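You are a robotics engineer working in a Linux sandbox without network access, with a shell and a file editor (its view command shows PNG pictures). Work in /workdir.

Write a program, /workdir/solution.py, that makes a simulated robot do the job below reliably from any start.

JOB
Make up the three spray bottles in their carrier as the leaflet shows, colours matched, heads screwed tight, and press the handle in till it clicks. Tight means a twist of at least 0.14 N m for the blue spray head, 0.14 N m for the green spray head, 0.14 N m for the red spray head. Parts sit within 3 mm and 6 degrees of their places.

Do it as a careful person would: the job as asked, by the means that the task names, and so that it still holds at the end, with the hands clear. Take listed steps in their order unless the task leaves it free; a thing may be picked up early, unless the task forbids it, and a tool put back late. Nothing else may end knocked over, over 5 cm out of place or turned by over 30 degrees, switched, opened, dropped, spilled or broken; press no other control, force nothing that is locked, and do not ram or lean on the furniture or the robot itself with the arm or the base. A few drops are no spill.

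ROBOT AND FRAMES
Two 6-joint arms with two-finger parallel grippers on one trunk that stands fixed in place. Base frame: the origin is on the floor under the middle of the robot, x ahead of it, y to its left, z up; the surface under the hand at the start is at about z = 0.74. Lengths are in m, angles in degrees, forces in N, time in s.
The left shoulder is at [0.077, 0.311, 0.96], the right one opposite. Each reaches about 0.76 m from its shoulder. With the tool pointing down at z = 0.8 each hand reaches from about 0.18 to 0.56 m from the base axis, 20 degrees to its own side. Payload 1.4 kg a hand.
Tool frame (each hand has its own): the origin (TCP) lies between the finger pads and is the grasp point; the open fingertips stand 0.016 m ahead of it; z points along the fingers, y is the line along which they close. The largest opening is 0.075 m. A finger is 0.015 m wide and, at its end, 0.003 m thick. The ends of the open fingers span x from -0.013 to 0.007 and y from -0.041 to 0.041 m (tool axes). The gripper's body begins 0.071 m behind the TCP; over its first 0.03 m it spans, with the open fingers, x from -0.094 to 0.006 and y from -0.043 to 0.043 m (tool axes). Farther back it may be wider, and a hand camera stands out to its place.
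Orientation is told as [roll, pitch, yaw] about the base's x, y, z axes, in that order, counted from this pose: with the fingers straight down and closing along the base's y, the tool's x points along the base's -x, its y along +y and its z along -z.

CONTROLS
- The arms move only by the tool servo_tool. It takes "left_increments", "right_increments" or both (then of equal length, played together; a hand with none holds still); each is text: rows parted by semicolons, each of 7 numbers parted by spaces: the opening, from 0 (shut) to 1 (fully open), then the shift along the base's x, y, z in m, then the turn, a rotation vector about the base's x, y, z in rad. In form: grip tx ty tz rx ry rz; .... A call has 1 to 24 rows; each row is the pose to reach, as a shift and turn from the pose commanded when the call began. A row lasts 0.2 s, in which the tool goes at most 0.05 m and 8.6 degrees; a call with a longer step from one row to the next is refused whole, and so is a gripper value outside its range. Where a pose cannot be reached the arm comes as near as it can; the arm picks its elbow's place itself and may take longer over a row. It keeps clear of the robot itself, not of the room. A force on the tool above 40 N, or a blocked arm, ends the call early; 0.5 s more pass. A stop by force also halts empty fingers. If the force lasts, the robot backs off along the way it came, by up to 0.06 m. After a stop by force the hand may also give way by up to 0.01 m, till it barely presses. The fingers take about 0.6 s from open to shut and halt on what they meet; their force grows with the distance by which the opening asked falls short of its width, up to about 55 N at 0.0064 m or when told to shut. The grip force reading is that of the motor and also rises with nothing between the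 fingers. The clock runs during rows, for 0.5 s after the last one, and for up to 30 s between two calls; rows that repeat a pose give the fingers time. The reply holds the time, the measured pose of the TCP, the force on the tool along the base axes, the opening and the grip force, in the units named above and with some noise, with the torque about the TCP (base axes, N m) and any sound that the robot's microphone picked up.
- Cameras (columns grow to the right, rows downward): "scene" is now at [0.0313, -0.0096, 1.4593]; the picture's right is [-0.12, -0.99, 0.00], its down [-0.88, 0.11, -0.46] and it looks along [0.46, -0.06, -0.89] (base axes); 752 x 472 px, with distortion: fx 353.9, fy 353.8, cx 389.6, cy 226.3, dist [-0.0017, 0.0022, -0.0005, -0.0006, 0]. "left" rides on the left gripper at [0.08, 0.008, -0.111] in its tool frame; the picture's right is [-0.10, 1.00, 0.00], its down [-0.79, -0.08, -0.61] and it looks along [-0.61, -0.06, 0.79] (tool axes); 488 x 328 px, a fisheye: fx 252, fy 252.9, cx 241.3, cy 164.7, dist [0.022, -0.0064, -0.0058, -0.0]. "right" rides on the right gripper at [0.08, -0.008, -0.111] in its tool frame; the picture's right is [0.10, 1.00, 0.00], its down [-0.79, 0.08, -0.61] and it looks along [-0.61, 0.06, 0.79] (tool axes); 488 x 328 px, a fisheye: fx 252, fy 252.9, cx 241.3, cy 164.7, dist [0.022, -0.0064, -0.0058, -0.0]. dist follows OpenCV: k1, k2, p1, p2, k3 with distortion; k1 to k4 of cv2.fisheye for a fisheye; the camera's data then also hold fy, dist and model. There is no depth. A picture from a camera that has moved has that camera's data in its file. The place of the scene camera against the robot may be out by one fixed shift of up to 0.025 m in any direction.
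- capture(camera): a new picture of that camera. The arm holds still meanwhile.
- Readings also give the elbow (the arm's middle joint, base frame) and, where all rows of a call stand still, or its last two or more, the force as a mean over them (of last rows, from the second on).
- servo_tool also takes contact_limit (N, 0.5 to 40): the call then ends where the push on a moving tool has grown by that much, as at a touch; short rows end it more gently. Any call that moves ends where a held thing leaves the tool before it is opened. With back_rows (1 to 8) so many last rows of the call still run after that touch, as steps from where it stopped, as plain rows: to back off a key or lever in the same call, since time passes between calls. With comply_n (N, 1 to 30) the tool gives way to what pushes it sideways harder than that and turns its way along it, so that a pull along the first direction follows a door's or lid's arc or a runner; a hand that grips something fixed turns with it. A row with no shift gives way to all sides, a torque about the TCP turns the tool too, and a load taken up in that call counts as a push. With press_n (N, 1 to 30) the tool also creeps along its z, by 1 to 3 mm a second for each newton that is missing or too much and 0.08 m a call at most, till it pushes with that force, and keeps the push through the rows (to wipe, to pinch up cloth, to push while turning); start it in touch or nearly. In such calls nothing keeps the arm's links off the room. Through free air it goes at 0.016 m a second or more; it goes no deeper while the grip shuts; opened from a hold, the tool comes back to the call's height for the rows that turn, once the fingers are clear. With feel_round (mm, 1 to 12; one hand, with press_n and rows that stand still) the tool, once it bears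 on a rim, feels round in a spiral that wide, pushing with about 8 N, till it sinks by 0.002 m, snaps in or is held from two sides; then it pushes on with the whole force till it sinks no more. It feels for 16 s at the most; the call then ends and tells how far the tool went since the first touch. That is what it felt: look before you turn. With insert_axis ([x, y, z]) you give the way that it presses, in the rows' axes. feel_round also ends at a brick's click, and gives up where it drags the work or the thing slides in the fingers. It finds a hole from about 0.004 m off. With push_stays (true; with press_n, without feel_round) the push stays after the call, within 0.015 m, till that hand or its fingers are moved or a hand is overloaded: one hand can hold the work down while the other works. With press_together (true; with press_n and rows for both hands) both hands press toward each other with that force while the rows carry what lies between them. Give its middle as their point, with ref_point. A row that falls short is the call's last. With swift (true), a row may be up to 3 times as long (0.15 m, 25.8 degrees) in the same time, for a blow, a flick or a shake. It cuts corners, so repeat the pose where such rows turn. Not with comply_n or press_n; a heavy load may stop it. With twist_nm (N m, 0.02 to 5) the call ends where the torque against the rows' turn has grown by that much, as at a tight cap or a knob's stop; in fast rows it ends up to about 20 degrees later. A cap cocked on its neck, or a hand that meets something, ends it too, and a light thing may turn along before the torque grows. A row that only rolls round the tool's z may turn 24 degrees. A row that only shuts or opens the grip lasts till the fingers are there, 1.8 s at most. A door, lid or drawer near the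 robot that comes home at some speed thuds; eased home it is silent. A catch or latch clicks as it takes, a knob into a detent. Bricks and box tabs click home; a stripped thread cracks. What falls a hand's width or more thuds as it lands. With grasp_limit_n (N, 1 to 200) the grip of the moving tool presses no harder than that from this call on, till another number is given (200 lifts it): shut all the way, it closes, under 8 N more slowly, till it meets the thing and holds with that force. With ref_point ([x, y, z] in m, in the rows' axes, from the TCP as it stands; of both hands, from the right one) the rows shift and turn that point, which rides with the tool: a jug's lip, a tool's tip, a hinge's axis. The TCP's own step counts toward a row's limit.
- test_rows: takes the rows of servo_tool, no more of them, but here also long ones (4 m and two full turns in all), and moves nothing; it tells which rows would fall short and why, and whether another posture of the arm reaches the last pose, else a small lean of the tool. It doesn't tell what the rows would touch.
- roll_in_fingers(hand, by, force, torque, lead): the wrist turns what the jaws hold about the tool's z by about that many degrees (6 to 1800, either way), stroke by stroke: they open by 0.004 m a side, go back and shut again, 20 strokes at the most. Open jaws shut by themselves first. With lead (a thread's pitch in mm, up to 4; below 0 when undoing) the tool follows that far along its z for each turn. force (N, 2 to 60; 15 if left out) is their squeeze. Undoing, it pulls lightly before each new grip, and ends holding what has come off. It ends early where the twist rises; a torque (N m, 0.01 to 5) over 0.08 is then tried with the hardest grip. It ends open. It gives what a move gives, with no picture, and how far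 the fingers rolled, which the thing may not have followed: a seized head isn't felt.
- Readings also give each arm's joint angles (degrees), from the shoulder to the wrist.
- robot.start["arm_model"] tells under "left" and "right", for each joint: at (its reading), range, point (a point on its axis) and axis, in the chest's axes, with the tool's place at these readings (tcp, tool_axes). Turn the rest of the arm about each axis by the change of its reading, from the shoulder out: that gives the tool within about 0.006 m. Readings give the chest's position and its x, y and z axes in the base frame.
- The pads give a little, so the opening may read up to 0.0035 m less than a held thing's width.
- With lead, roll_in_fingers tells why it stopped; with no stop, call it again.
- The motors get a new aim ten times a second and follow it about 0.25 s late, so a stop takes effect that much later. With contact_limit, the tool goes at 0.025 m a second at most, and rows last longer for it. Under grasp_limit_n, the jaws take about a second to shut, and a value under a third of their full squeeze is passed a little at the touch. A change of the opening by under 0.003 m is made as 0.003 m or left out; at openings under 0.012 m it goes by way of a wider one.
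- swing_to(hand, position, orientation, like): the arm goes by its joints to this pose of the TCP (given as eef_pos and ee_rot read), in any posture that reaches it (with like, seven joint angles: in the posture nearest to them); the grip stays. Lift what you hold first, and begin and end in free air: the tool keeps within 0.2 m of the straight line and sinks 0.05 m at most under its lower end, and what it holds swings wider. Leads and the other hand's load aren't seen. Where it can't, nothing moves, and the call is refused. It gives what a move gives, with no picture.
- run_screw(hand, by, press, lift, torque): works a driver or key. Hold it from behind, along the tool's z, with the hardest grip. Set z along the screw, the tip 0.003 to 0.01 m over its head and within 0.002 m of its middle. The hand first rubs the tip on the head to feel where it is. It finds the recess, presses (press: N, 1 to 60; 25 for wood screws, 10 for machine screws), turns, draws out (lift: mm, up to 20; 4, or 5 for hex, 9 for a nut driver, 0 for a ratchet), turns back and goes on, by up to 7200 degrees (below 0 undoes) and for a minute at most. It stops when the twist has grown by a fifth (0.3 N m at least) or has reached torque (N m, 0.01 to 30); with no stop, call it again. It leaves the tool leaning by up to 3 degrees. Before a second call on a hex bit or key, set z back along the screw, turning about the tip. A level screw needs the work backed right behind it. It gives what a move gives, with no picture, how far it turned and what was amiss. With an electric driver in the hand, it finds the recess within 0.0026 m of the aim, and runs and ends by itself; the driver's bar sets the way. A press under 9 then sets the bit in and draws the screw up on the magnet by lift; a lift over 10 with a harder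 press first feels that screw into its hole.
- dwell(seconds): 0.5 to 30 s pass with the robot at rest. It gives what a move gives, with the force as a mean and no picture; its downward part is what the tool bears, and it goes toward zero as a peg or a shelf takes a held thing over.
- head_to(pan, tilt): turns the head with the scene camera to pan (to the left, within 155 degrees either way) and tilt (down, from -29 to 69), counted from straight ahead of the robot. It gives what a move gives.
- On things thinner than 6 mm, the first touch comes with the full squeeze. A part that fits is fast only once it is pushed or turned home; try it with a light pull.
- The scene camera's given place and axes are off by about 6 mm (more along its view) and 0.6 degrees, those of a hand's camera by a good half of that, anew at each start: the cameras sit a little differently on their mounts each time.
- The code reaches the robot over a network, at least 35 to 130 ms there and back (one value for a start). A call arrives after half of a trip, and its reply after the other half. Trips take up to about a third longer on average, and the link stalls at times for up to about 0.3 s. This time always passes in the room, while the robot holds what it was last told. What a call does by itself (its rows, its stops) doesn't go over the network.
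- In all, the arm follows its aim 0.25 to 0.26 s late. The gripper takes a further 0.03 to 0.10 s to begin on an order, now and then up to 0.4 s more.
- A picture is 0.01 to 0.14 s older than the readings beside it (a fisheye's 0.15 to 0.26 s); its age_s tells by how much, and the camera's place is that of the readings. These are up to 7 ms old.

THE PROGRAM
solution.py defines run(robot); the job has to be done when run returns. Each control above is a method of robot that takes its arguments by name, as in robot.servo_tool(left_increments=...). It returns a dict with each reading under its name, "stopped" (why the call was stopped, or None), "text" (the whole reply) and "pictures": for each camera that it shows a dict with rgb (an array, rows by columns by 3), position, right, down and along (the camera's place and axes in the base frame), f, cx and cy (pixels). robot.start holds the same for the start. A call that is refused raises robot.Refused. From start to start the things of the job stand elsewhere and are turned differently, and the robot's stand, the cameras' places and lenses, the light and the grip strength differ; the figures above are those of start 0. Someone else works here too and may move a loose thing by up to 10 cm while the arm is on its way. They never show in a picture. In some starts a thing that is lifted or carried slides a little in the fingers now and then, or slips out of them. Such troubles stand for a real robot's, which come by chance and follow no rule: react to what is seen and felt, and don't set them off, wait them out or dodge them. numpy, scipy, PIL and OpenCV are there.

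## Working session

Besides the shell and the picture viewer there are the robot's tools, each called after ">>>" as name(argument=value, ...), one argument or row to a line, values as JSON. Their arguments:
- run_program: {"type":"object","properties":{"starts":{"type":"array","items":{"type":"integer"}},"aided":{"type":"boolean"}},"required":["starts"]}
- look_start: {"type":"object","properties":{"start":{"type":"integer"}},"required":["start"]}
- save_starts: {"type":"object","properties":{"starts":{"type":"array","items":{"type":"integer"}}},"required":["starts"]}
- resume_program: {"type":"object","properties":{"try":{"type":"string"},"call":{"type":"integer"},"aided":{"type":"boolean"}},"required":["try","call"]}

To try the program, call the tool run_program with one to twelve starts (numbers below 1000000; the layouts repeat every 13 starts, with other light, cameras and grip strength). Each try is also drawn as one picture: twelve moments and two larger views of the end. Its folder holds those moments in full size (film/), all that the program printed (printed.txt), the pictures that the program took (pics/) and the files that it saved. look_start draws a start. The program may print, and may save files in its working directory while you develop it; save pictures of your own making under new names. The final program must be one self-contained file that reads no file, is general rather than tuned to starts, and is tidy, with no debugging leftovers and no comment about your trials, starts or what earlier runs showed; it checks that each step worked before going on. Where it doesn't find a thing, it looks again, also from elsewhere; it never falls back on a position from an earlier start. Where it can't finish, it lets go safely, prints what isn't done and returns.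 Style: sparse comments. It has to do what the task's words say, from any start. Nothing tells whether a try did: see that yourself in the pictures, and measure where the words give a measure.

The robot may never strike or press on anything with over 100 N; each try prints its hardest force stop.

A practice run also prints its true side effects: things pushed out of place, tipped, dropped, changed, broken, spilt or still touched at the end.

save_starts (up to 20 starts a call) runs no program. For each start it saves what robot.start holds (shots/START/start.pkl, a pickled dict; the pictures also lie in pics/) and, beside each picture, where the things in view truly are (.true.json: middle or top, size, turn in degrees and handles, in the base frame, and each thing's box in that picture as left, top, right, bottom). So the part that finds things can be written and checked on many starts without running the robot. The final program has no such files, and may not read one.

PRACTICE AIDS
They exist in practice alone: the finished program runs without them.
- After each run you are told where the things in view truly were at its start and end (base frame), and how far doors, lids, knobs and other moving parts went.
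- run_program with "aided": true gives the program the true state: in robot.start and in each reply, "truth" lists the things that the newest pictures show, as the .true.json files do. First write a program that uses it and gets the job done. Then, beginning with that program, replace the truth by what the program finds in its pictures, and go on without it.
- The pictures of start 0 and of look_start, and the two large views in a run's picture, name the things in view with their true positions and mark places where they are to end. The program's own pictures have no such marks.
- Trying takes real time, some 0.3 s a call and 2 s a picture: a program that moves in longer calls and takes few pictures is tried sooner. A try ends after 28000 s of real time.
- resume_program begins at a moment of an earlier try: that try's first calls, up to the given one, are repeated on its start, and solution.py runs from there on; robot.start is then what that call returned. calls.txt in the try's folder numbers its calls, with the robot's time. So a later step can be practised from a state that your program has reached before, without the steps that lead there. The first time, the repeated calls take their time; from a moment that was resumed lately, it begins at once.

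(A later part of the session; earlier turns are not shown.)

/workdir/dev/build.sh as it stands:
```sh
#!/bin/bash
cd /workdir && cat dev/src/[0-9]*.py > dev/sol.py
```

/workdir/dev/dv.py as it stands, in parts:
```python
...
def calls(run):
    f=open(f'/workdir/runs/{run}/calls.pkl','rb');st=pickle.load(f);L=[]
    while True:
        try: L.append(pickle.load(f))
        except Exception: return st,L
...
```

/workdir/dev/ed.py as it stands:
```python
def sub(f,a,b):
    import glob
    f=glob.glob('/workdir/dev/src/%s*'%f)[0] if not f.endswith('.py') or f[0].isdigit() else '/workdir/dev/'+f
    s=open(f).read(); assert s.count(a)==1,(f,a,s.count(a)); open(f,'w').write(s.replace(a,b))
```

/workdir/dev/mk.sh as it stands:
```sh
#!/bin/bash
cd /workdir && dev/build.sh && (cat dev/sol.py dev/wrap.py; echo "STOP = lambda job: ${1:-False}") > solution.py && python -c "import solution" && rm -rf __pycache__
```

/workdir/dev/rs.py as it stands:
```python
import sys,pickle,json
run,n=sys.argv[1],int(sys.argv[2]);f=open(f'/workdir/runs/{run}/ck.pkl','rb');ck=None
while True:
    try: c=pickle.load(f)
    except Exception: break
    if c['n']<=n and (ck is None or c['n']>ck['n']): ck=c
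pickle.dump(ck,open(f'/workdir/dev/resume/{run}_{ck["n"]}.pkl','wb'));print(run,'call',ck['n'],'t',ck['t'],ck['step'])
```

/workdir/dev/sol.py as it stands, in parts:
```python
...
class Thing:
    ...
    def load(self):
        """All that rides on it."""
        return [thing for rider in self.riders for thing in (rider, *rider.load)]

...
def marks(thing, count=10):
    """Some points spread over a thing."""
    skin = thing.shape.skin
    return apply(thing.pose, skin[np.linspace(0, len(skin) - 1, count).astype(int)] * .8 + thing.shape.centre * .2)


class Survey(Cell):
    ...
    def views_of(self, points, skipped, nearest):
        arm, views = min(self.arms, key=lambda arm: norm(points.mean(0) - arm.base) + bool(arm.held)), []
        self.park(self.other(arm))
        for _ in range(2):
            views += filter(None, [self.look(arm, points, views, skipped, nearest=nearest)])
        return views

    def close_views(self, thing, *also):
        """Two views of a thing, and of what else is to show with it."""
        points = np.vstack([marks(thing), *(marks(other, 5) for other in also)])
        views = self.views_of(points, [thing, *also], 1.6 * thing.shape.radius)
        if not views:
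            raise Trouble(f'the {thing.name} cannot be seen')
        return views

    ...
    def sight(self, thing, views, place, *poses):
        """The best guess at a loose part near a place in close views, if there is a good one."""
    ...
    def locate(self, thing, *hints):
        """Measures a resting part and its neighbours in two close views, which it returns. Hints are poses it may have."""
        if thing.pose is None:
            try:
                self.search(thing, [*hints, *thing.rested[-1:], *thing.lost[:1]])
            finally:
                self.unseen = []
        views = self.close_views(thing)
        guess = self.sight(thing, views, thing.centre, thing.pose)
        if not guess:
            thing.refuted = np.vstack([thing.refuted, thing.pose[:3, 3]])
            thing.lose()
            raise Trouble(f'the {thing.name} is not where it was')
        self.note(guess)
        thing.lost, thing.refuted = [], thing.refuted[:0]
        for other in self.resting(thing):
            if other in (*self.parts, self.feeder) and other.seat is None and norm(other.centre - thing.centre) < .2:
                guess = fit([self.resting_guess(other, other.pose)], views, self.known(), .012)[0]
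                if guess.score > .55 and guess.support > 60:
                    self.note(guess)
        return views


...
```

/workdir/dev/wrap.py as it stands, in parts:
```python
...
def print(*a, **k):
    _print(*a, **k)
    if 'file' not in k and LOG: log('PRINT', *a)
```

```bash
cd /workdir/dev; cut -c1-170 ../runs/047_start48/log.txt; cat > /tmp/a.py <<'EOF'
import pickle, numpy as np, sys
np.set_printoptions(precision=1, suppress=True, linewidth=200)
f = open(f'/workdir/runs/{sys.argv[1]}/calls.pkl', 'rb'); pickle.load(f); n = 0
while True:
    try: name, k, r = pickle.load(f)
    except Exception: break
    n += 1
    if name == 'servo_tool' and int(sys.argv[2]) <= n <= int(sys.argv[3]):
        s = 'left' if 'left_increments' in k else 'right'
        print(n, r['t'], np.array(r[s + '_eef_pos']) * 1e3, np.array(r[s + '_ee_rot']), np.array(r[s + '_force']), len(k[s + '_increments'].split(';')), r[s+'_opening'])
EOF
python /tmp/a.py 047_start48 1 34
```

```text
   0    0.0  resume 367 768.8 769.0
 367  768.8  ===== haul L green bottle 1186 
 367  768.8  haul L green bottle 1186
 370  777.4    fit confirm green bottle 0.79/129 [ 0.5  0.7 -0.5  0.2 -0.4  0.1]
 371  778.8    slide L miss [ 0.3  0.8 -0.2 -0.3 -0.1  0.3] F [0.2 0.  1.1] 
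 372  781.8    slide L miss [ 1.9  0.   1.2 -0.1 -0.5 -0. ] F [-0.9  1.2  0.2] CL
 373  783.0    slide L miss [ 0.8 -1.1  0.6  0.1  0.1  0. ] F [-0.   0.4  0.9] 
 374  784.1    slide L miss [-1.4 -0.1 -0.9 -0.1  0.4 -0.2] F [ 0.7 -0.6 -0.8] 
 375  785.3    slide L miss [ 0.3 -0.3  0.3 -0.1 -0.2 -0. ] F [-0.5 -0.1 -0.6] 
 376  787.7    set_jaws (L,0,25) open 48.6
 376  787.7   close_in (L,green bottle) w52 t60 open 48.6
 389  798.2   tow L F [ 1.8 -1.2  0.3]
 389  798.2   let_go L
 390  799.3    set_jaws (L,0.068) open 67.6
 391  801.9    withdraw L [ 16.6  -1.3 -61.1   0.1   1.   -0.2] F [ 0.2 -0.7 -0.7]
 393  805.6    fit track_carrier carrier 0.84/182 [-0.2 -1.7  0.2 -0.  -0.   0.2]
 393  805.6    fit track_carrier carrier 0.79/174 [-0.1 -2.   0.2 -0.  -0.  -9.9]
 393  805.6    fit track_carrier carrier 0.81/176 [-0.3 -2.1  0.2 -0.  -0.  10.3]
 393  805.6    fit track_carrier carrier 0.73/165 [ 0.   8.6  0.1 -0.  -0.  20.5]
 393  805.6   track_carrier True
 393  805.6   measure_carrier
 395  810.5    look L [-12.   5.  26.]
 397  812.3    look L [-12.   4.  26.]
 397  812.3    fit measure_carrier carrier 0.78/740 [ 4.6 -1.6  0.8 -0.1 -0.4 -0.1]
 399  817.8    look L [-12.  19.   3.]
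 401  822.9    look L [-17.  -0.  23.]
 401  822.9    fit inspect carrier 0.73/458 [ 1.   0.9 -1.   0.2  0.4  0.3] | green bottle 0.59/198 [ 2.4 -0.3  0.3 -0.1 -0.2  2.3]
 401  822.9    fit inspect carrier 0.72/458 [ 1.1  0.8 -1.   0.3  0.4  0.3] | green bottle 0.58/203 [ 2.5 -0.3  0.3 -0.1 -0.2  2.9]
 401  822.9    fit inspect carrier 0.72/458 [ 1.1  0.8 -1.   0.3  0.4  0.3] | green bottle 0.59/198 [ 2.6 -0.4  0.3 -0.1 -0.2 -2.1]
 401  822.9    fit inspect carrier 0.73/458 [ 1.1  0.9 -1.   0.3  0.4  0.3] | green bottle 0.59/197 [ 2.5 -0.3  0.3 -0.  -0.1 -1. ]
 401  822.9    fit inspect carrier 0.72/458 [ 1.1  0.8 -1.   0.3  0.4  0.3] | green bottle 0.58/203 [ 2.5 -0.3  0.3 -0.1 -0.2  2.9]
 401  822.9    fit inspect carrier 0.73/458 [ 1.1  0.9 -1.   0.3  0.4  0.3] | green bottle 0.59/199 [ 2.5 -0.3  0.3 -0.  -0.2  1.1]
 401  822.9    fit inspect carrier 0.73/458 [ 1.   0.9 -1.   0.2  0.4  0.3] | green bottle 0.59/198 [ 2.4 -0.3  0.3 -0.1 -0.2  2.3]
 401  822.9    fit inspect carrier 0.72/458 [ 1.1  0.8 -1.   0.3  0.4  0.3] | green bottle 0.58/203 [ 2.5 -0.3  0.3 -0.1 -0.2  2.9]
 401  822.9    fit inspect carrier 0.72/458 [ 1.1  0.8 -1.   0.3  0.4  0.3] | green bottle 0.59/198 [ 2.6 -0.4  0.3 -0.1 -0.2 -2.1]
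 401  822.9    fit inspect carrier 0.73/458 [ 1.1  0.9 -1.   0.3  0.4  0.3] | green bottle 0.59/197 [ 2.5 -0.3  0.3 -0.  -0.1 -1. ]
 401  822.9    fit inspect carrier 0.72/458 [ 1.1  0.8 -1.   0.3  0.4  0.3] | green bottle 0.58/203 [ 2.5 -0.3  0.3 -0.1 -0.2  2.9]
 401  822.9    fit inspect carrier 0.73/458 [ 1.1  0.9 -1.   0.3  0.4  0.3] | green bottle 0.58/201 [ 2.5 -0.3  0.3 -0.1 -0.2  0.6]
 401  822.9    fit inspect carrier 0.73/458 [ 1.1  0.9 -1.   0.3  0.4  0.3] | green bottle 0.59/199 [ 2.5 -0.3  0.3 -0.  -0.2  1.1]
 401  822.9    fit inspect carrier 0.72/458 [ 1.1  0.8 -1.   0.3  0.4  0.3] | green bottle 0.58/203 [ 2.5 -0.3  0.3 -0.1 -0.2  2.9]
 401  822.9    fit inspect carrier 0.72/458 [ 1.1  0.8 -1.   0.3  0.4  0.3] | green bottle 0.59/197 [ 2.5 -0.4  0.3 -0.1 -0.1 -1.5]
 401  822.9    fit inspect carrier 0.73/458 [ 1.1  0.9 -1.   0.3  0.4  0.3] | green bottle 0.59/197 [ 2.5 -0.3  0.3 -0.  -0.1 -1. ]
 401  822.9    fit inspect carrier 0.72/459 [ 1.1  0.8 -1.   0.3  0.4  0.3] | green bottle 0.58/203 [ 2.4 -0.2  0.2 -0.  -0.1  3.1]
 401  822.9    fit inspect carrier 0.73/458 [ 1.1  0.9 -1.   0.3  0.4  0.3] | green bottle 0.59/199 [ 2.5 -0.3  0.3 -0.  -0.2  1.1]
 401  822.9   inspect [ -0.7   0.2  -0.2   1.2   0.  174.1]
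 401  822.9  ===== advance blue head blue bottle
 401  822.9  PRINT STOP
 401  822.9  PRINT 401 calls, t 823, real 198, cpu 11
1 774.3 [ 189.1 -481.5 1039.4] [ -9.5 -20.4 -28.1] [ 0.3 -1.5 -1.1] 17 0.0745
2 777.4 [460.5  13.2 852.9] [ -0.7 -59.  -45.9] [0.3 0.4 1. ] 11 0.068
4 778.8 [460.5  12.1 852.1] [  0.6 -59.9 -46.9] [ 0.2 -0.5  1.1] 3 0.068
5 781.8 [492.7 -19.3 828.8] [  1.4 -60.1 -47.9] [-0.3  0.6  1. ] 8 0.068
6 783.0 [491.6 -20.4 828.1] [  1.4 -60.  -47.9] [0.  0.3 0.4] 3 0.068
7 784.1 [490.8 -17.7 827.2] [  0.7 -59.8 -47.3] [ 0.6 -1.2 -1.1] 3 0.068
8 785.3 [492.4 -17.9 827.9] [  0.8 -59.9 -47.4] [ 0.1 -0.2 -1. ] 3 0.068
9 787.7 [492.2 -17.7 827.8] [  0.8 -59.7 -47.5] [-0.2 -0.6  0. ] 4 0.0486
10 788.4 [485.8 -16.2 833.4] [  2.1 -61.4 -48.6] [ 5.  -2.  -2.7] 1 0.0486
11 789.2 [476.5 -12.8 835. ] [  3.5 -61.4 -49.5] [ 5.7 -2.7 -0.2] 1 0.0486
12 789.9 [465.9  -9.9 834.2] [  3.6 -61.3 -49.7] [ 6.  -2.1  0.4] 1 0.0486
13 790.7 [453.9  -5.2 834.1] [  2.8 -61.4 -49.5] [ 4.9 -1.7  3. ] 1 0.049
14 791.5 [443.1  -1.9 833.9] [  3.1 -61.5 -49.6] [ 7.  -2.3  3.6] 1 0.049
15 792.2 [431.4   2.5 833.5] [  2.  -61.3 -48.6] [ 7.9 -2.6  2.2] 1 0.049
16 793.0 [420.7   6.2 832.2] [  1.6 -61.  -48.1] [ 7.  -3.2  4.4] 1 0.049
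17 793.7 [409.2  10.1 830.8] [  1.1 -60.6 -47.9] [ 5.3 -2.   5.4] 1 0.049
18 794.5 [398.3  14.6 829.7] [  1.  -60.4 -48. ] [ 6.7 -2.3  5. ] 1 0.049
19 795.3 [385.8  18.9 828.4] [  0.9 -59.9 -47.8] [ 5.2 -1.6  6.9] 1 0.0486
20 796.0 [373.3  23.8 826. ] [  0.2 -59.8 -47.4] [ 7.1 -3.6  4.6] 1 0.049
21 796.8 [362.4  28.3 825.2] [  0.1 -59.2 -47.6] [ 6.5 -4.8  3.9] 1 0.0486
22 798.2 [365.1  27.4 828. ] [  0.9 -60.2 -48.1] [ 1.9 -1.2  0.7] 4 0.0486
23 799.3 [365.   28.1 826.7] [  0.8 -60.  -48. ] [-0.3 -0.3 -0.2] 2 0.0676
24 801.9 [322.1  71.3 843.6] [  0.4 -59.2 -47.5] [ 1.  -0.2  0.6] 9 0.0676
25 805.6 [ 198.7  484.6 1040.2] [  8.  -22.2  26.9] [-0.1  0.4 -1.5] 15 0.0676
27 810.5 [389.8  36.5 926.5] [-15.9   1.   10.4] [-0.2 -0.1 -0.8] 19 0.0749
29 812.3 [386.4  37.3 927.5] [-15.    1.3  10.9] [ 0.5 -0.8  0. ] 5 0.0749
31 817.8 [344.7  82.7 855.7] [  0.3 -59.7 -60.6] [-0.1  0.   0.8] 19 0.0749
33 822.9 [317.5  46.6 946.3] [-29.6   0.   49.1] [-1.5  0.8 -0.5] 21 0.0749
```

```bash
cd /workdir/dev; rm -f resume/*.pkl; python rs.py 046_start48 382; ./mk.sh
```

```text
046_start48 call 382 t 808.0 haul
```

>>> resume_program(
  try="046_start48",
  call=382,
  aided=true,
)

```text
start 48: the program ran to its end; ended at 1393 s after 345 calls; force stops 0; side effects: spray tube0 on the floor; spray bottle green on the floor; picture: runs/048_start48/film.png
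truly, at the start (base frame, m): bottle carrier middle [0.546, -0.034, 0.769], turned -45.0 degrees; blue spray bottle middle [0.38, 0.344, 0.815], turned -130.0 degrees; blue neck ring middle [0.269, 0.133, 0.754], turned -173.0 degrees; dip tube middle [0.405, 0.263, 0.822], turned -45.0 degrees; green spray bottle middle [0.293, 0.235, 0.815], turned -149.0 degrees; green neck ring middle [0.391, 0.018, 0.754], turned 12.0 degrees; dip tube middle [0.447, 0.22, 0.822], turned -45.0 degrees; red spray bottle middle [0.374, 0.125, 0.815], turned 87.0 degrees; red neck ring middle [0.43, 0.079, 0.754], turned 52.0 degrees; dip tube middle [0.489, 0.178, 0.822], turned -45.0 degrees; blue spray head middle [0.788, -0.276, 0.768], turned 51.0 degrees; green spray head middle [0.573, -0.239, 0.763], turned 117.0 degrees; red spray head middle [0.69, -0.25, 0.791], turned 45.0 degrees; carrying handle middle [0.776, -0.115, 0.864], turned -45.0 degrees; storage label middle [0.313, 0.419, 0.815], turned -45.0 degrees; label feeder middle [0.331, 0.437, 0.777], turned -45.0 degrees
truly, at the end (base frame, m): bottle carrier middle [0.357, 0.067, 0.769], turned -124.0 degrees; blue spray bottle middle [0.406, 0.035, 0.82], turned 159.0 degrees; blue neck ring middle [0.405, 0.034, 0.864], turned 52.0 degrees; green spray bottle middle [0.28, -0.194, 0.027], turned 67.0 degrees; dip tube middle [0.406, 0.035, 0.833], turned -144.0 degrees; red spray bottle middle [0.306, 0.041, 0.82], turned 172.0 degrees; red neck ring middle [0.305, 0.043, 0.864], turned -158.0 degrees; blue spray head middle [0.788, -0.276, 0.768], turned 51.0 degrees; green spray head middle [0.371, 0.203, 0.783], turned 150.0 degrees; red spray head middle [0.296, 0.036, 0.905], turned 28.0 degrees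; carrying handle middle [0.776, -0.115, 0.864], turned -45.0 degrees; storage label middle [0.313, 0.419, 0.815], turned -45.0 degrees; washing soda box middle [0.249, 0.553, 0.758], turned 48.0 degrees; label feeder middle [0.331, 0.437, 0.777], turned -45.0 degrees; brown carton back top flap middle [0.108, 0.539, 0.751], turned to 0.0 degrees (shut 90.0, open 0.0); liner box middle [0.189, 0.613, 0.76], turned 43.0 degrees
truly, parts that move: brown carton right top flap turns from 90 (shut) to 0 (open) degrees: -0 at the start, -0 to -0 on the way, -0 at the end; brown carton back top flap turns from 90 (shut) to 0 (open) degrees: 0 at the start, 0 to 0 on the way, 0 at the end
Trying again: the green bottle has moved.
Trying again: the green bottle has moved.
Trying again: the green bottle has moved.
Trying again: the green bottle has moved.
Trying again: the green bottle has moved.
Trying again: the green bottle has moved.
Left for later: the blue head is out of reach.
Trying again: the green bottle is not seen where it should be.
Trying again: the green bottle has left its place.
Going back: a bottle has left the carrier.
Trying again: the green bottle cannot be seen.
Trying again: the green bottle cannot be seen.
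Trying again: the green bottle cannot be seen.
Trying again: the green bottle cannot be seen.
Trying again: the green bottle cannot be seen.
Trying again: the green bottle cannot be seen.
Trying again: the green bottle cannot be seen.
Left for later: the green bottle cannot be seen.
Trying again: the green bottle cannot be seen.
Trying again: the green bottle cannot be seen.
Trying again: the green bottle cannot be seen.
Trying again: the green bottle cannot be seen.
Trying again: the green bottle cannot be seen.
Trying again: the green bottle cannot be seen.
Trying again: the green bottle cannot be seen.
Left for later: the green bottle cannot be seen.
Trying again: the green bottle cannot be seen.
Trying again: the green bottle cannot be seen.
Trying again: the green bottle cannot be seen.
Trying again: the green bottle cannot be seen.
Trying again: the green bottle cannot be seen.
Trying again: the green bottle cannot be seen.
Trying again: the green bottle cannot be seen.
ile "solution.py", line 1887, in close_views
    raise Trouble(f'the {thing.name} cannot be seen')
<run_path>.Trouble: the green bottle cannot be seen

During handling of the above exception, another exception occurred:

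Traceback (most recent call last):
  File "solution.py", line 2713, in run
    job.make_up(); job.free_hands(); print('undone', job.undone())
    ~~~~~~~~~~~^^
  File "solution.py", line 2553, in make_up
    self.work_off(tasks)
    ~~~~~~~~~~~~~^^^^^^^
  File "solution.py", line 2541, in work_off
    task()
    ~~~~^^
  File "solution.py", line 2515, in complete
    self.persist(partial(self.next_step, thing, seat), thing, doubtful=thing.seat is not None)
    ~~~~~~~~~~~~^^^^^^^^^^^^^^^^^^^^^^^^^^^^^^^^^^^^^^^^^^^^^^^^^^^^^^^^^^^^^^^^^^^^^^^^^^^^^^
  File "solution.py", line 2510, in persist
    raise Trouble(trouble)
<run_path>.Trouble: the green bottle cannot be seen

727 calls, t 1392, real 1633, cpu 68
```

```bash
cd /workdir; grep -n "=====\|PRINT\|!!" runs/048_start48/log.txt | cut -c1-150 | sed -n 1,62p; awk '/Going back/{p=1} p{print; n++} n>45{exit}' runs/048_start48/log.txt | cut -c1-170
```

```text
2: 382  808.0  ===== haul L green bottle 1182 
4: 385  817.7  PRINT Trying again: the green bottle has moved.
5: 385  817.7  ===== recover
8: 389  823.2  ===== haul R green bottle 1158 
10: 391  829.1  PRINT Trying again: the green bottle has moved.
11: 391  829.1  ===== recover
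14: 395  834.8  ===== haul L green bottle 1185 
16: 396  840.1    !! servo_tool {'heard': 'thud, thud, thud, thud'}
17: 397  840.1  PRINT Trying again: the green bottle has moved.
18: 397  840.1  ===== recover
21: 401  845.6  ===== haul L green bottle 1536 
23: 404  853.7  PRINT Trying again: the green bottle has moved.
24: 404  853.7  ===== recover
27: 409  861.5  ===== haul L green bottle 1219 
29: 411  867.3  PRINT Trying again: the green bottle has moved.
30: 411  867.3  ===== recover
33: 415  873.0  ===== haul R green bottle 1160 
35: 417  878.8  PRINT Trying again: the green bottle has moved.
36: 417  878.8  ===== recover
39: 421  884.3  ===== haul R red bottle 1164 
80: 462  944.7  ===== advance blue head blue bottle
96: 469  963.5  PRINT Left for later: the blue head is out of reach.
98: 470  982.2  ===== advance red head red bottle
120: 483 1011.4  ===== advance red head red bottle
135: 497 1037.5  ===== screw_on red head
148: 513 1074.8  ===== screw_on red head
157: 524 1103.5  ===== screw_on red head
167: 535 1129.1  ===== screw_on red head
174: 545 1152.3   !! servo_tool {'stopped': 'stopped in row 14 (right hand): the torque grew by the amount asked; the commanded pose is now the measur
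179: 548 1157.4  ===== screw_on red head
186: 557 1169.5   !! servo_tool {'stopped': 'stopped in row 3 (right hand): the torque grew by the amount asked; the commanded pose is now the measure
195: 566 1189.6  ===== point_outward red head
212: 583 1232.5  ===== advance green head green bottle
234: 595 1263.2  ===== advance green head green bottle
246: 607 1292.4  ===== advance green head green bottle
252: 615 1310.7  PRINT Trying again: the green bottle is not seen where it should be.
253: 615 1310.7  ===== recover
276: 625 1330.2  PRINT Trying again: the green bottle has left its place.
277: 625 1330.2  ===== recover
280: 630 1341.2  PRINT Going back: a bottle has left the carrier.
282: 630 1341.2   ===== recover
288: 636 1349.9       !! servo_tool {'stopped': "stopped in row 3 (left hand): the force on the tool changed by as much as was asked; the commanded po
294: 640 1356.7  ===== advance green bottle carrier
299: 641 1356.7  PRINT Trying again: the green bottle cannot be seen.
300: 641 1356.7  ===== recover
303: 644 1358.6  ===== advance green bottle carrier
308: 645 1358.6  PRINT Trying again: the green bottle cannot be seen.
309: 645 1358.6  ===== recover
312: 648 1360.3  ===== advance green bottle carrier
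317: 649 1360.3  PRINT Trying again: the green bottle cannot be seen.
318: 649 1360.3  ===== recover
321: 652 1362.2  ===== advance green bottle carrier
326: 653 1362.2  PRINT Trying again: the green bottle cannot be seen.
327: 653 1362.2  ===== recover
330: 656 1363.8  ===== advance green bottle carrier
335: 657 1363.8  PRINT Trying again: the green bottle cannot be seen.
336: 657 1363.8  ===== recover
339: 660 1365.5  ===== advance green bottle carrier
344: 661 1365.5  PRINT Trying again: the green bottle cannot be seen.
345: 661 1365.5  ===== recover
348: 664 1367.1  ===== advance green bottle carrier
353: 665 1367.1  PRINT Trying again: the green bottle cannot be seen.
 630 1341.2  PRINT Going back: a bottle has left the carrier.
 630 1341.2  free_hands
 630 1341.2   ===== recover
 630 1341.2   recover
 632 1343.0    set_down L
 632 1343.0     put_down L
 634 1346.0      fit measure_hold green head 0.79/122 [-0.4  0.2 -0.2  0.  -0.   0.9]
 635 1348.4      slide L miss [ 0.2  0.4 -0.  -0.3  0.  -0. ] F [-0.1 -0.1  0.5] CL part [ 0.2  0.1 -0. ]
 636 1349.9       !! servo_tool {'stopped': "stopped in row 3 (left hand): the force on the tool changed by as much as was asked; the commanded pose now lies on the row's
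 636 1349.9      slide L miss [-0.9  1.   0.4  0.2  0.2 -0. ] F [-1.3  0.8  1.9] CL part [-1.1  1.2  0.4]
 636 1349.9      let_go L
 637 1351.1       set_jaws (L,0.04) open 40.3
 638 1353.9       withdraw L [-15.2  -1.6 -91.8  -0.1   0.1  -0.1] F [-0.1 -0.2 -0.5]
 638 1353.9    refresh
 640 1356.7  ===== advance green bottle carrier
 640 1356.7  refresh
 641 1356.7  locate green bottle
 641 1356.7   look L NONE
 641 1356.7   look L NONE
 641 1356.7  PRINT Trying again: the green bottle cannot be seen.
 641 1356.7  ===== recover
 641 1356.7  recover
 643 1358.6   refresh
 644 1358.6  ===== advance green bottle carrier
 644 1358.6  refresh
 645 1358.6  locate green bottle
 645 1358.6   look L NONE
 645 1358.6   look L NONE
 645 1358.6  PRINT Trying again: the green bottle cannot be seen.
 645 1358.6  ===== recover
 645 1358.6  recover
 647 1360.3   refresh
 648 1360.3  ===== advance green bottle carrier
 648 1360.3  refresh
 649 1360.3  locate green bottle
 649 1360.3   look L NONE
 649 1360.3   look L NONE
 649 1360.3  PRINT Trying again: the green bottle cannot be seen.
 649 1360.3  ===== recover
 649 1360.3  recover
 651 1362.2   refresh
 652 1362.2  ===== advance green bottle carrier
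 652 1362.2  refresh
 653 1362.2  locate green bottle
 653 1362.2   look L NONE
 653 1362.2   look L NONE
```

View /workdir/runs/048_start48/film.png

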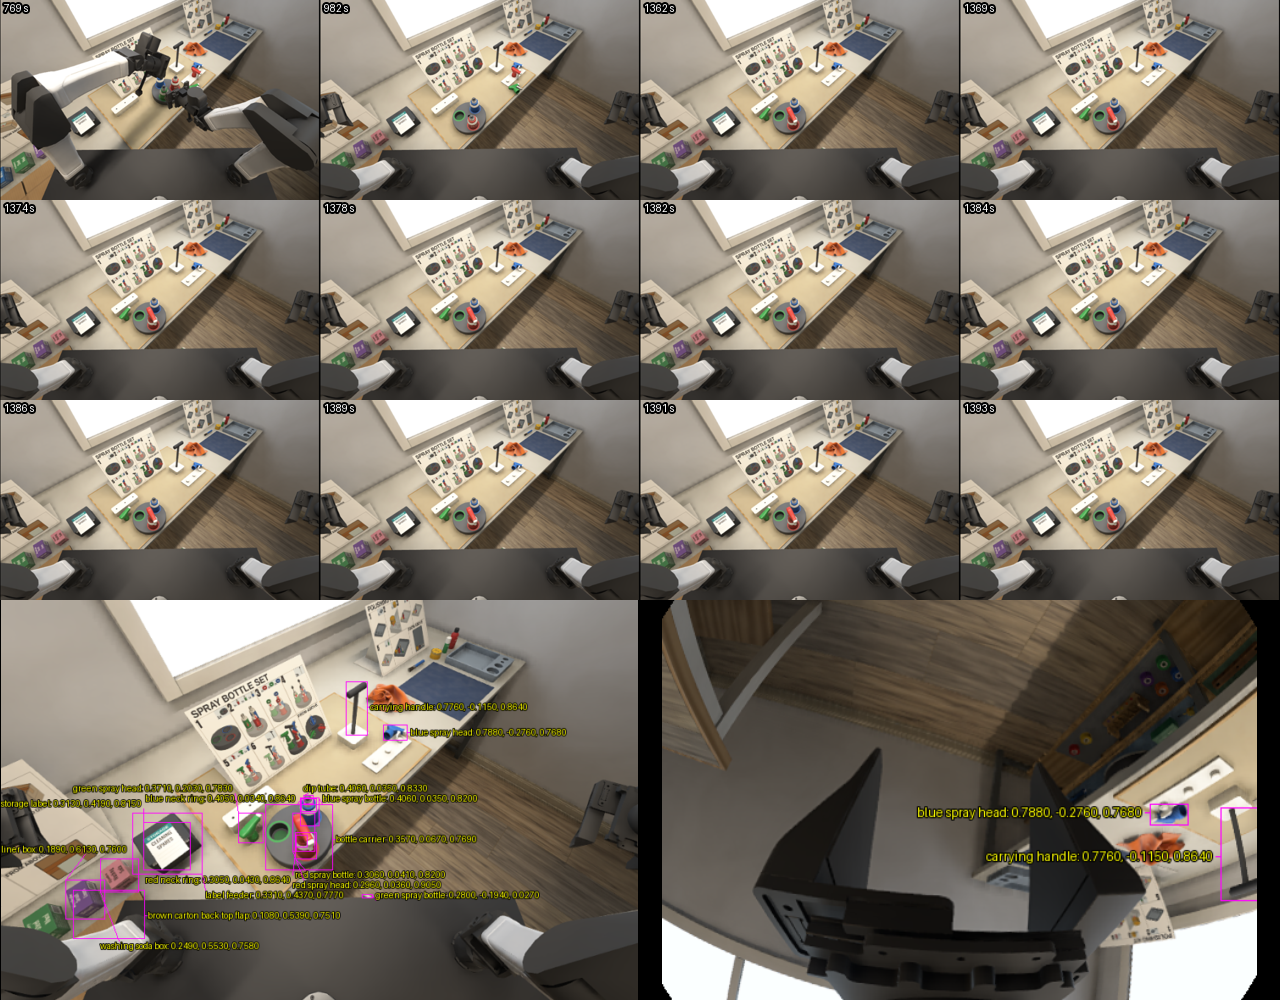

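```bash
cd /workdir/dev; cat > /tmp/e.py <<'EOF'
from ed import sub
sub('70', '''        views = self.close_views(thing)
        guess = self.sight(thing, views, thing.centre, thing.pose)
''', '''        views = self.views_of(marks(thing), [thing], 1.6 * thing.shape.radius)
        guess = views and self.sight(thing, views, thing.centre, thing.pose)
''')
EOF
PYTHONPATH=. python /tmp/e.py; cat src/10_geometry.py; sed -n 1,116p src/20_shapes.py; cat src/50_planning.py
```

```text
"""Makes up three spray bottles in their carrier with two arms and three cameras.

Poses are 4x4 matrices in the base frame, lengths in metres, angles in degrees.
"""
import math
from contextlib import suppress
from functools import partial
from itertools import product

import cv2
import numpy as np
from scipy.sparse.csgraph import dijkstra
from scipy.spatial import ConvexHull
from scipy.spatial.distance import cdist
from scipy.spatial.transform import Rotation

MM = 1e-3
DEG = math.pi / 180
RANDOM = np.random.default_rng(0)


class Trouble(Exception):
    """A step did not work; the caller may look again and retry."""


class OutOfBounds(Trouble):
    """The controller would not take the arm along a route."""


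class NoWay(Trouble):
    """No plan was found, so trying again is of little use till something else has changed."""


class Setback(Exception):
    """An earlier step has come undone."""


# ---------------------------------------------------------------- geometry

def turn(axis, angle):
    angle = np.asarray(angle, float) * DEG
    out = np.zeros(angle.shape + (4, 4))
    i, j = (axis + 1) % 3, (axis + 2) % 3
    out[..., axis, axis] = out[..., 3, 3] = 1
    out[..., i, i] = out[..., j, j] = np.cos(angle)
    out[..., j, i] = np.sin(angle)
    out[..., i, j] = -out[..., j, i]
    return out


def rx(angle):
    return turn(0, angle)


def ry(angle):
    return turn(1, angle)


def rz(angle):
    return turn(2, angle)


def shift(x=0.0, y=0.0, z=0.0):
    x, y, z = np.broadcast_arrays(x, y, z)
    out = np.zeros(x.shape + (4, 4)) + np.eye(4)
    out[..., 0, 3], out[..., 1, 3], out[..., 2, 3] = x, y, z
    return out


def inv(pose):
    out = np.zeros_like(pose)
    out[..., :3, :3] = np.swapaxes(pose[..., :3, :3], -1, -2)
    out[..., :3, 3:] = -out[..., :3, :3] @ pose[..., :3, 3:]
    out[..., 3, 3] = 1
    return out


def apply(pose, points):
    return points @ np.swapaxes(pose[..., :3, :3], -1, -2) + pose[..., None, :3, 3]


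def pose_of(twist):
    out = np.eye(4)
    out[:3, :3] = cv2.Rodrigues(np.array(twist[3:], float))[0]
    out[:3, 3] = twist[:3]
    return out


def twist_of(pose):
    return np.concatenate([pose[..., :3, 3], Rotation.from_matrix(pose[..., :3, :3]).as_rotvec()], -1)


def spread(lengths, angles):
    """Standard deviations of a pose, given in mm and degrees."""
    return np.r_[np.ones(3) * lengths * MM, np.ones(3) * angles * DEG]


def norm(vectors):
    return np.sqrt((vectors * vectors).sum(-1))


def unit(vectors):
    return vectors / (norm(vectors)[..., None] + 1e-12)


def wrap(angle):
    return (angle + 180) % 360 - 180


def bearing(vector):
    return np.arctan2(vector[..., 1], vector[..., 0]) / DEG


def lean(pose):
    return math.acos(np.clip(pose[2, 2], -1, 1)) / DEG


def grid(*values):
    return np.array(list(product(*values)), float).T


DOWN = ry(180)


# ---------------------------------------------------------------- shapes of the things, in mm

RED, GREEN, BLUE, DARK, GREY, WHITE, BEIGE, UNKNOWN = range(8)
COLOURS = {RED: 'red', GREEN: 'green', BLUE: 'blue'}


def lathe(*profile, at=(0, 0), sides=24):
    """Corners of a round piece from (radius, height) pairs."""
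    angle = np.arange(sides) * 2 * math.pi / sides
    ring = np.c_[np.cos(angle), np.sin(angle)] / (1 - (math.pi / sides) ** 2 / 6)
    return np.vstack([np.c_[ring * radius + at, np.full(sides, z)] for radius, z in profile])


def slab(*profile):
    """Corners of a piece that is symmetric in y from (x, z, width) triples."""
    return np.array([(x, side * width / 2, z) for x, z, width in profile for side in (-1, 1)])


def loft(*sections):
    """Corners of a piece along x from (x, bottom, top, width, corner radius) sections."""
    angles = np.array([11, 45, 79]) * DEG
    return np.array([(x, side * (width / 2 - radius + radius * math.cos(a)), z + up * radius * (math.sin(a) - 1))
                     for x, bottom, top, width, radius in sections
                     for side, (z, up), a in product((-1, 1), ((bottom, -1), (top, 1)), angles)])


def box(xs, ys, zs):
    return grid(xs, ys, zs).T


class Shape:
    """A union of shaded convex pieces: its planes serve collisions and rays, its edges serve vision."""

    def __init__(self, *pieces, step=3.0):
        planes, edges, self.starts = [], [], []
        for shade, corners in pieces:
            corners = np.asarray(corners, float) * MM
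            hull = ConvexHull(corners)
            bounds = np.r_[np.c_[np.eye(3), -corners.max(0)], np.c_[-np.eye(3), corners.min(0)]]
            self.starts.append(sum(map(len, planes)))
            planes.append(np.unique(np.r_[hull.equations, bounds].round(6) + 0.0, axis=0))
            normals = hull.equations[:, :3]
            for face, k in product(range(len(normals)), range(3)):
                other = hull.neighbors[face, k]
                a, b = corners[np.delete(hull.simplices[face], k)]
                if other > face and normals[face] @ normals[other] < 1 - 1e-7:
                    count = max(1, round(norm(b - a) / MM / step))
                    rest = np.r_[(b - a) / count, normals[face], normals[other], shade]
                    edges += [np.r_[a + (b - a) * (i + .5) / count, rest] for i in range(count)]
        self.planes = np.vstack(planes).astype(np.float32)
        self.shades = np.array([shade for shade, _ in pieces])
        self.points, self.along, self.face_a, self.face_b, shades = np.hsplit(np.array(edges), [3, 6, 9, 12])
        self.edge_shades = shades[:, 0].astype(int)
        vertices = np.vstack([corners for _, corners in pieces]) * MM
        self.corners = box(*zip(vertices.min(0), vertices.max(0)))
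        self.centre = self.corners.mean(0)
        self.radius = norm(vertices - self.centre).max()
        self.skin = self.points[np.unique(np.floor(self.points / .009), axis=0, return_index=True)[1]]

    def distance(self, points):
        """A lower bound of the signed distance."""
        heights = self.planes[:, :3] @ points.T.astype(np.float32) + self.planes[:, 3:]
        return np.maximum.reduceat(heights, self.starts).min(0)

    def cast(self, eye, rays):
        """For each ray, the multiple of it at which it meets the shape, and the shade there."""
        slope = self.planes[:, :3] @ rays.T.astype(np.float32)
        slope[slope == 0] = 1e-12
        cross = -(self.planes[:, :3] @ eye.astype(np.float32) + self.planes[:, 3])[:, None] / slope
        enter = np.maximum.reduceat(np.where(slope < 0, cross, -np.inf), self.starts)
        leave = np.minimum.reduceat(np.where(slope > 0, cross, np.inf), self.starts)
        enter[(enter > leave) | (leave < 0)] = np.inf
        return enter.min(0), self.shades[enter.argmin(0)]


def tube_pieces(z=0):
    return [(WHITE, lathe((3, z), (3, z + 112), sides=12)), (DARK, lathe((4.8, z + 112), (8.6, z + 117), (9.3, z + 122))),
            (DARK, lathe((12, z + 122), (12, z + 124.4))), (DARK, lathe((6.2, z + 124.4), (6.2, z + 137)))]


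def bottle_shape(colour, with_tube=False):
    top = tube_pieces(11)[2:] if with_tube else [(GREY, lathe((10, 132.7), (10, 132.75)))]
    return Shape((WHITE, lathe((25.4, 0), (25.9, 13.4))), (colour, lathe((26, 13.4), (26, 89.2))),
                 (WHITE, lathe((25.9, 89.2), (25.9, 93.5), (21.6, 104.8))), (WHITE, lathe((13, 104.8), (13, 132.7))), *top)


def ring_shape(colour):
    outer, inner = (lathe((radius, 0), (radius, 11)).reshape(2, 24, 3) for radius in (19.9, 14.7))
    sectors = (np.hstack([outer[:, [i - 2, i - 1, i]], inner[:, [i - 2, i]]]).reshape(-1, 3) for i in range(0, 24, 2))
    return Shape(*((colour, corners) for corners in sectors))


def head_shape(colour):
    """The nozzle points along x; the origin is the middle of the collar's rim."""
    waist = (12, 32.4)
    return Shape((colour, lathe((17.2, 0), (17.2, 16.6), waist)),
                 (colour, np.r_[lathe(waist), slab((-20.9, 47.1, 18.6), (20.6, 47.4, 15.9), (-5, 47, 24.8))]),
                 (colour, loft((-30.8, 52, 65.7, 18.4, 4.1), (-19.6, 45.3, 66.8, 23.5, 4.7), (-3.4, 41.5, 67, 24.6, 9),
                               (40.7, 47.4, 66.4, 17.7, 5.5))),
                 (WHITE, loft((40.7, 47.6, 65.1, 16.8, 3.5), (51.4, 47.6, 65.1, 16.8, 3.5))),
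                 (WHITE, slab((20.9, 47, 11.5), (33.4, 47, 11.5), (28.8, 22, 11.5), (35.9, 22, 11.5))),
                 (WHITE, slab((28.8, 22, 11.5), (35.9, 22, 11.5), (40.3, 2, 11.5), (43.3, 4, 11.5))))


OTHER_FACE = shift(z=.011) @ rx(180)
TUBE = Shape(*tube_pieces())
HANDLE = Shape((DARK, lathe((7.1, 0), (7.1, 205))),
               (DARK, lathe((9.3, -41.5), (10.8, -39.5), (10.8, 39.5), (9.3, 41.5))[:, ::-1] + [0, 0, 210]))
WELLS = {RED: rz(-30) @ shift(.058, 0, .005), GREEN: rz(-150) @ shift(.058, 0, .005), BLUE: rz(90) @ shift(.058, 0, .005)}
CARRIER = Shape((GREY, lathe((97, 0), (97, 38), (95, 39.9), sides=48)), (DARK, lathe((7.2, 39.9), (7.2, 40))),
                *((colour, lathe((34.6, 39.9), (34.6, 40), at=well[:2, 3] / MM, sides=48)) for colour, well in WELLS.items()))

# The bench's frame lies on the middle of its board; x points to the leaflet.
BOARD_TOP = .749


# ---------------------------------------------------------------- clearance and routes

def clearance(balls, things, cap=.03):
    """The least gap between each set of balls and the things, up to cap."""
    flat = balls.reshape(-1, 4)
    x, y, z, radius = np.ascontiguousarray(flat.T)
    gap, reach = np.full(len(flat), cap), radius + cap
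    for thing in things:
        corners = apply(thing.pose, thing.shape.corners)
        low, high = corners.min(0), corners.max(0)
        near = np.flatnonzero((z - reach < high[2]) & (y + reach > low[1]) & (y - reach < high[1])
                              & (x + reach > low[0]) & (x - reach < high[0]))
        for part in np.split(near, range(8000, len(near), 8000)) if len(near) else ():
            distance = thing.shape.distance(apply(inv(thing.pose), flat[part, :3]))
            gap[part] = np.minimum(gap[part], distance - radius[part])
    return gap.reshape(balls.shape[:-1]).min(-1)


def separation(balls, others):
    """The least gap between each set of balls and one other set."""
    flat = balls.reshape((-1,) + balls.shape[-2:])
    gaps = [(cdist(one[:, :3], others[:, :3]) - one[:, 3:] - others[:, 3]).min() for one in flat]
    return np.array(gaps).reshape(balls.shape[:-2])


def split_floors(things):
    return [t for t in things if t.name in FLOORS], [t for t in things if t.name not in FLOORS]


def as_balls(points):
    return np.concatenate([points, np.full_like(points[..., :1], MM)], -1)


def skin_balls(thing):
    return as_balls(thing.shape.skin)


def travel(a, b):
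    return norm((a - b) * [1.3, 1, 1, .7, .7, .5])


def find_route(arm, goal, gap_at, margin):
    """Joint waypoints from where the arm is to goal; gap_at rates joint values."""
    ends = np.array([arm.q, goal])
    end_tools, end_gaps = arm.tool(ends), gap_at(ends)

    def free(path):
        tools = arm.tool(path)[:, None]
        away = norm(tools[..., :3, 3] - end_tools[:, :3, 3]) + .05 * norm(tools[..., :3, 0] - end_tools[:, :3, 0])
        return gap_at(path) >= np.minimum(margin, (np.minimum(end_gaps - .0015, end_gaps * .7) + .15 * away).min(1))

    def passable(a, b):
        length = travel(a, b)
        first = np.arange(.35, min(5, length), .35) / length
        shares = np.r_[first, np.linspace(0, 1, 3 + int(length / 1.3))[1:-1], 1 - first]
        return free(a + shares[:, None] * (b - a)).all()

    if passable(*ends):
        return ends
    tools, shares = arm.tool(np.linspace(*ends, 5)), RANDOM.random((300, 1))
    lifted = [arm.solve(shift(z=up) @ tools @ shift(z=-back)) for up, back in product((0, .04, .09, .15), (0, .04, .1))]
    scattered = ends[0] + shares * (goal - ends[0]) + RANDOM.normal(size=(300, 6)) * [15, 20, 20, 25, 20, 25]
    beside = ends[np.arange(60) % 2] + RANDOM.normal(size=(60, 6)) * [4, 6, 6, 10, 8, 8]
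    aloft = arm.tool(ends[0] + np.clip(shares + .25 * RANDOM.normal(size=(300, 6)), 0, 1) * (goal - ends[0]))
    aloft[:, :3, 3] = (np.c_[1 - shares, shares] @ end_tools[:, :3, 3]) + RANDOM.uniform([-.05, -.05, 0], [.05, .05, .2], (300, 3))
    drawn_back = np.linspace(*ends, 3) * [1, 0, 0, 0, 1, 1] + PARK * [0, 1, 1, 1, 0, 0]
    nodes = ends
    for group in (np.vstack(lifted[1:]), drawn_back, beside, scattered, arm.solve(aloft)):
        group = group[arm.freedom(group) > 1]
        nodes = np.vstack([nodes, group[free(group)][:50]]) if len(group) else nodes
    lengths = (travel(nodes[:, None], nodes) + 10) ** 1.3
    lengths[0, 1] = lengths[1, 0] = np.inf
    checked = set()
    for _ in range(400):
        previous = dijkstra(lengths, indices=1, return_predecessors=True)[1]
        if previous[0] < 0:
            break
        chain = [0]
        while chain[-1] != 1:
            chain.append(previous[chain[-1]])
        for a, b in zip(chain, chain[1:]):
            if (a, b) not in checked and not passable(nodes[a], nodes[b]):
                lengths[a, b] = lengths[b, a] = np.inf
                break
            checked.add((a, b))
        else:
            for i in range(len(chain) - 2, 0, -1):
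                if passable(nodes[chain[i - 1]], nodes[chain[i + 1]]):
                    del chain[i]
            return nodes[chain]
    return None


def rate(arm, tools, opening, things):
    """Cost of tool paths (path, waypoint, 4, 4); infinite where out of reach or in collision."""
    good, q = np.arange(len(tools)), np.zeros(tools.shape[:2] + (6,))
    freedom, gap = np.full(len(tools), 99.0), np.full(len(tools), .02)
    for step in range(tools.shape[1]):
        q[good, step] = arm.solve(tools[good, step])
        freedom[good] = np.minimum(freedom[good], arm.freedom(q[good, step]))
        good = good[freedom[good] > 2.5]
    good = good[(abs(np.diff(q[good], axis=1)) < 60).all((1, 2))]
    opening = np.broadcast_to(opening, len(tools))
    floors, others = split_floors(things)
    for step in range(tools.shape[1]):
        for part in np.split(good, range(500, len(good), 500)) if len(good) else ():
            balls = arm.balls(q[part, step], opening[part])
            gap[part] = np.min([gap[part], clearance(balls, others, .02), 4 * clearance(balls, floors, .005)], 0)
        good = good[gap[good] > .001]
    cost = np.full(len(tools), np.inf)
    cost[good] = 4 * np.exp(-gap[good] / .004) + 1.5 * np.exp(-freedom[good] / 8)
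    return cost


def viewpoints(arm, target, distances):
    """Joint values from which the hand's camera looks at a point, past the fingertips."""
    yaw, tilt, roll, distance = grid(range(-80, 81, 20), range(-15, 91, 15), range(-90, 91, 45), distances)
    aim = arm.mount[:3, 3] + distance[:, None] * [-math.sin(22 * DEG), 0, math.cos(22 * DEG)]
    q = arm.solve(shift(*target) @ rz(bearing(target - arm.base) + yaw) @ ry(-tilt) @ DOWN @ rz(roll) @ shift(*-aim.T))
    return q[arm.freedom(q) > 6]


def in_sight(point, eyes, scene, balls):
    rays = eyes - point
    offsets = balls[:, :3] - point
    along = np.clip(unit(rays) @ offsets.T, 0, norm(rays)[:, None])
    past_robot = (norm(offsets) ** 2 - along ** 2 > balls[:, 3] ** 2).all(1)
    return past_robot & (first_hits(point, rays, scene)[0] > 1)


def told(ray):
    """The information that a view along a ray gives on a position."""
    way = unit(ray)
    return (np.eye(3) - way[..., None] * way[..., None, :]) / (norm(ray) ** 2)[..., None, None]


def telling_views(arm, q, carrier_pose, count):
    """Of these joint values, those whose views of the carrier say most about the arm's errors, in a short tour."""
    def seen(errors):
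        camera = shift(*errors[6:9]) @ arm.tool(q + errors[:6]) @ arm.mount @ pose_of(errors[9:])
        return inv(camera) @ carrier_pose

    plain = seen(np.zeros(15))
    size = np.maximum(norm(plain[:, :3, 3]) / .25, 1)[:, None, None]
    jacobian = np.stack([twist_of(inv(plain) @ seen(step)) for step in np.diag(Arm.ERRORS) * .01], -1) * 100
    jacobian /= spread(.8, .25)[:, None] * size
    information, chosen = np.eye(15), []
    for _ in range(count):
        totals = information + np.swapaxes(jacobian, 1, 2) @ jacobian
        doubt = np.einsum('nij,ij->n', np.linalg.inv(totals), 1e-3 * np.diag([0] * 9 + [8e3] * 3 + [0] * 3)
                          + np.einsum('nki,nkj->ij', jacobian, jacobian) / len(q) / 20)
        doubt[chosen] = np.inf
        chosen.append(np.argmin(doubt))
        information = totals[chosen[-1]]
    tour = [arm.q]
    while chosen:
        tour.append(q[chosen.pop(np.argmin(travel(q[chosen], tour[-1])))])
    return tour[1:]
```

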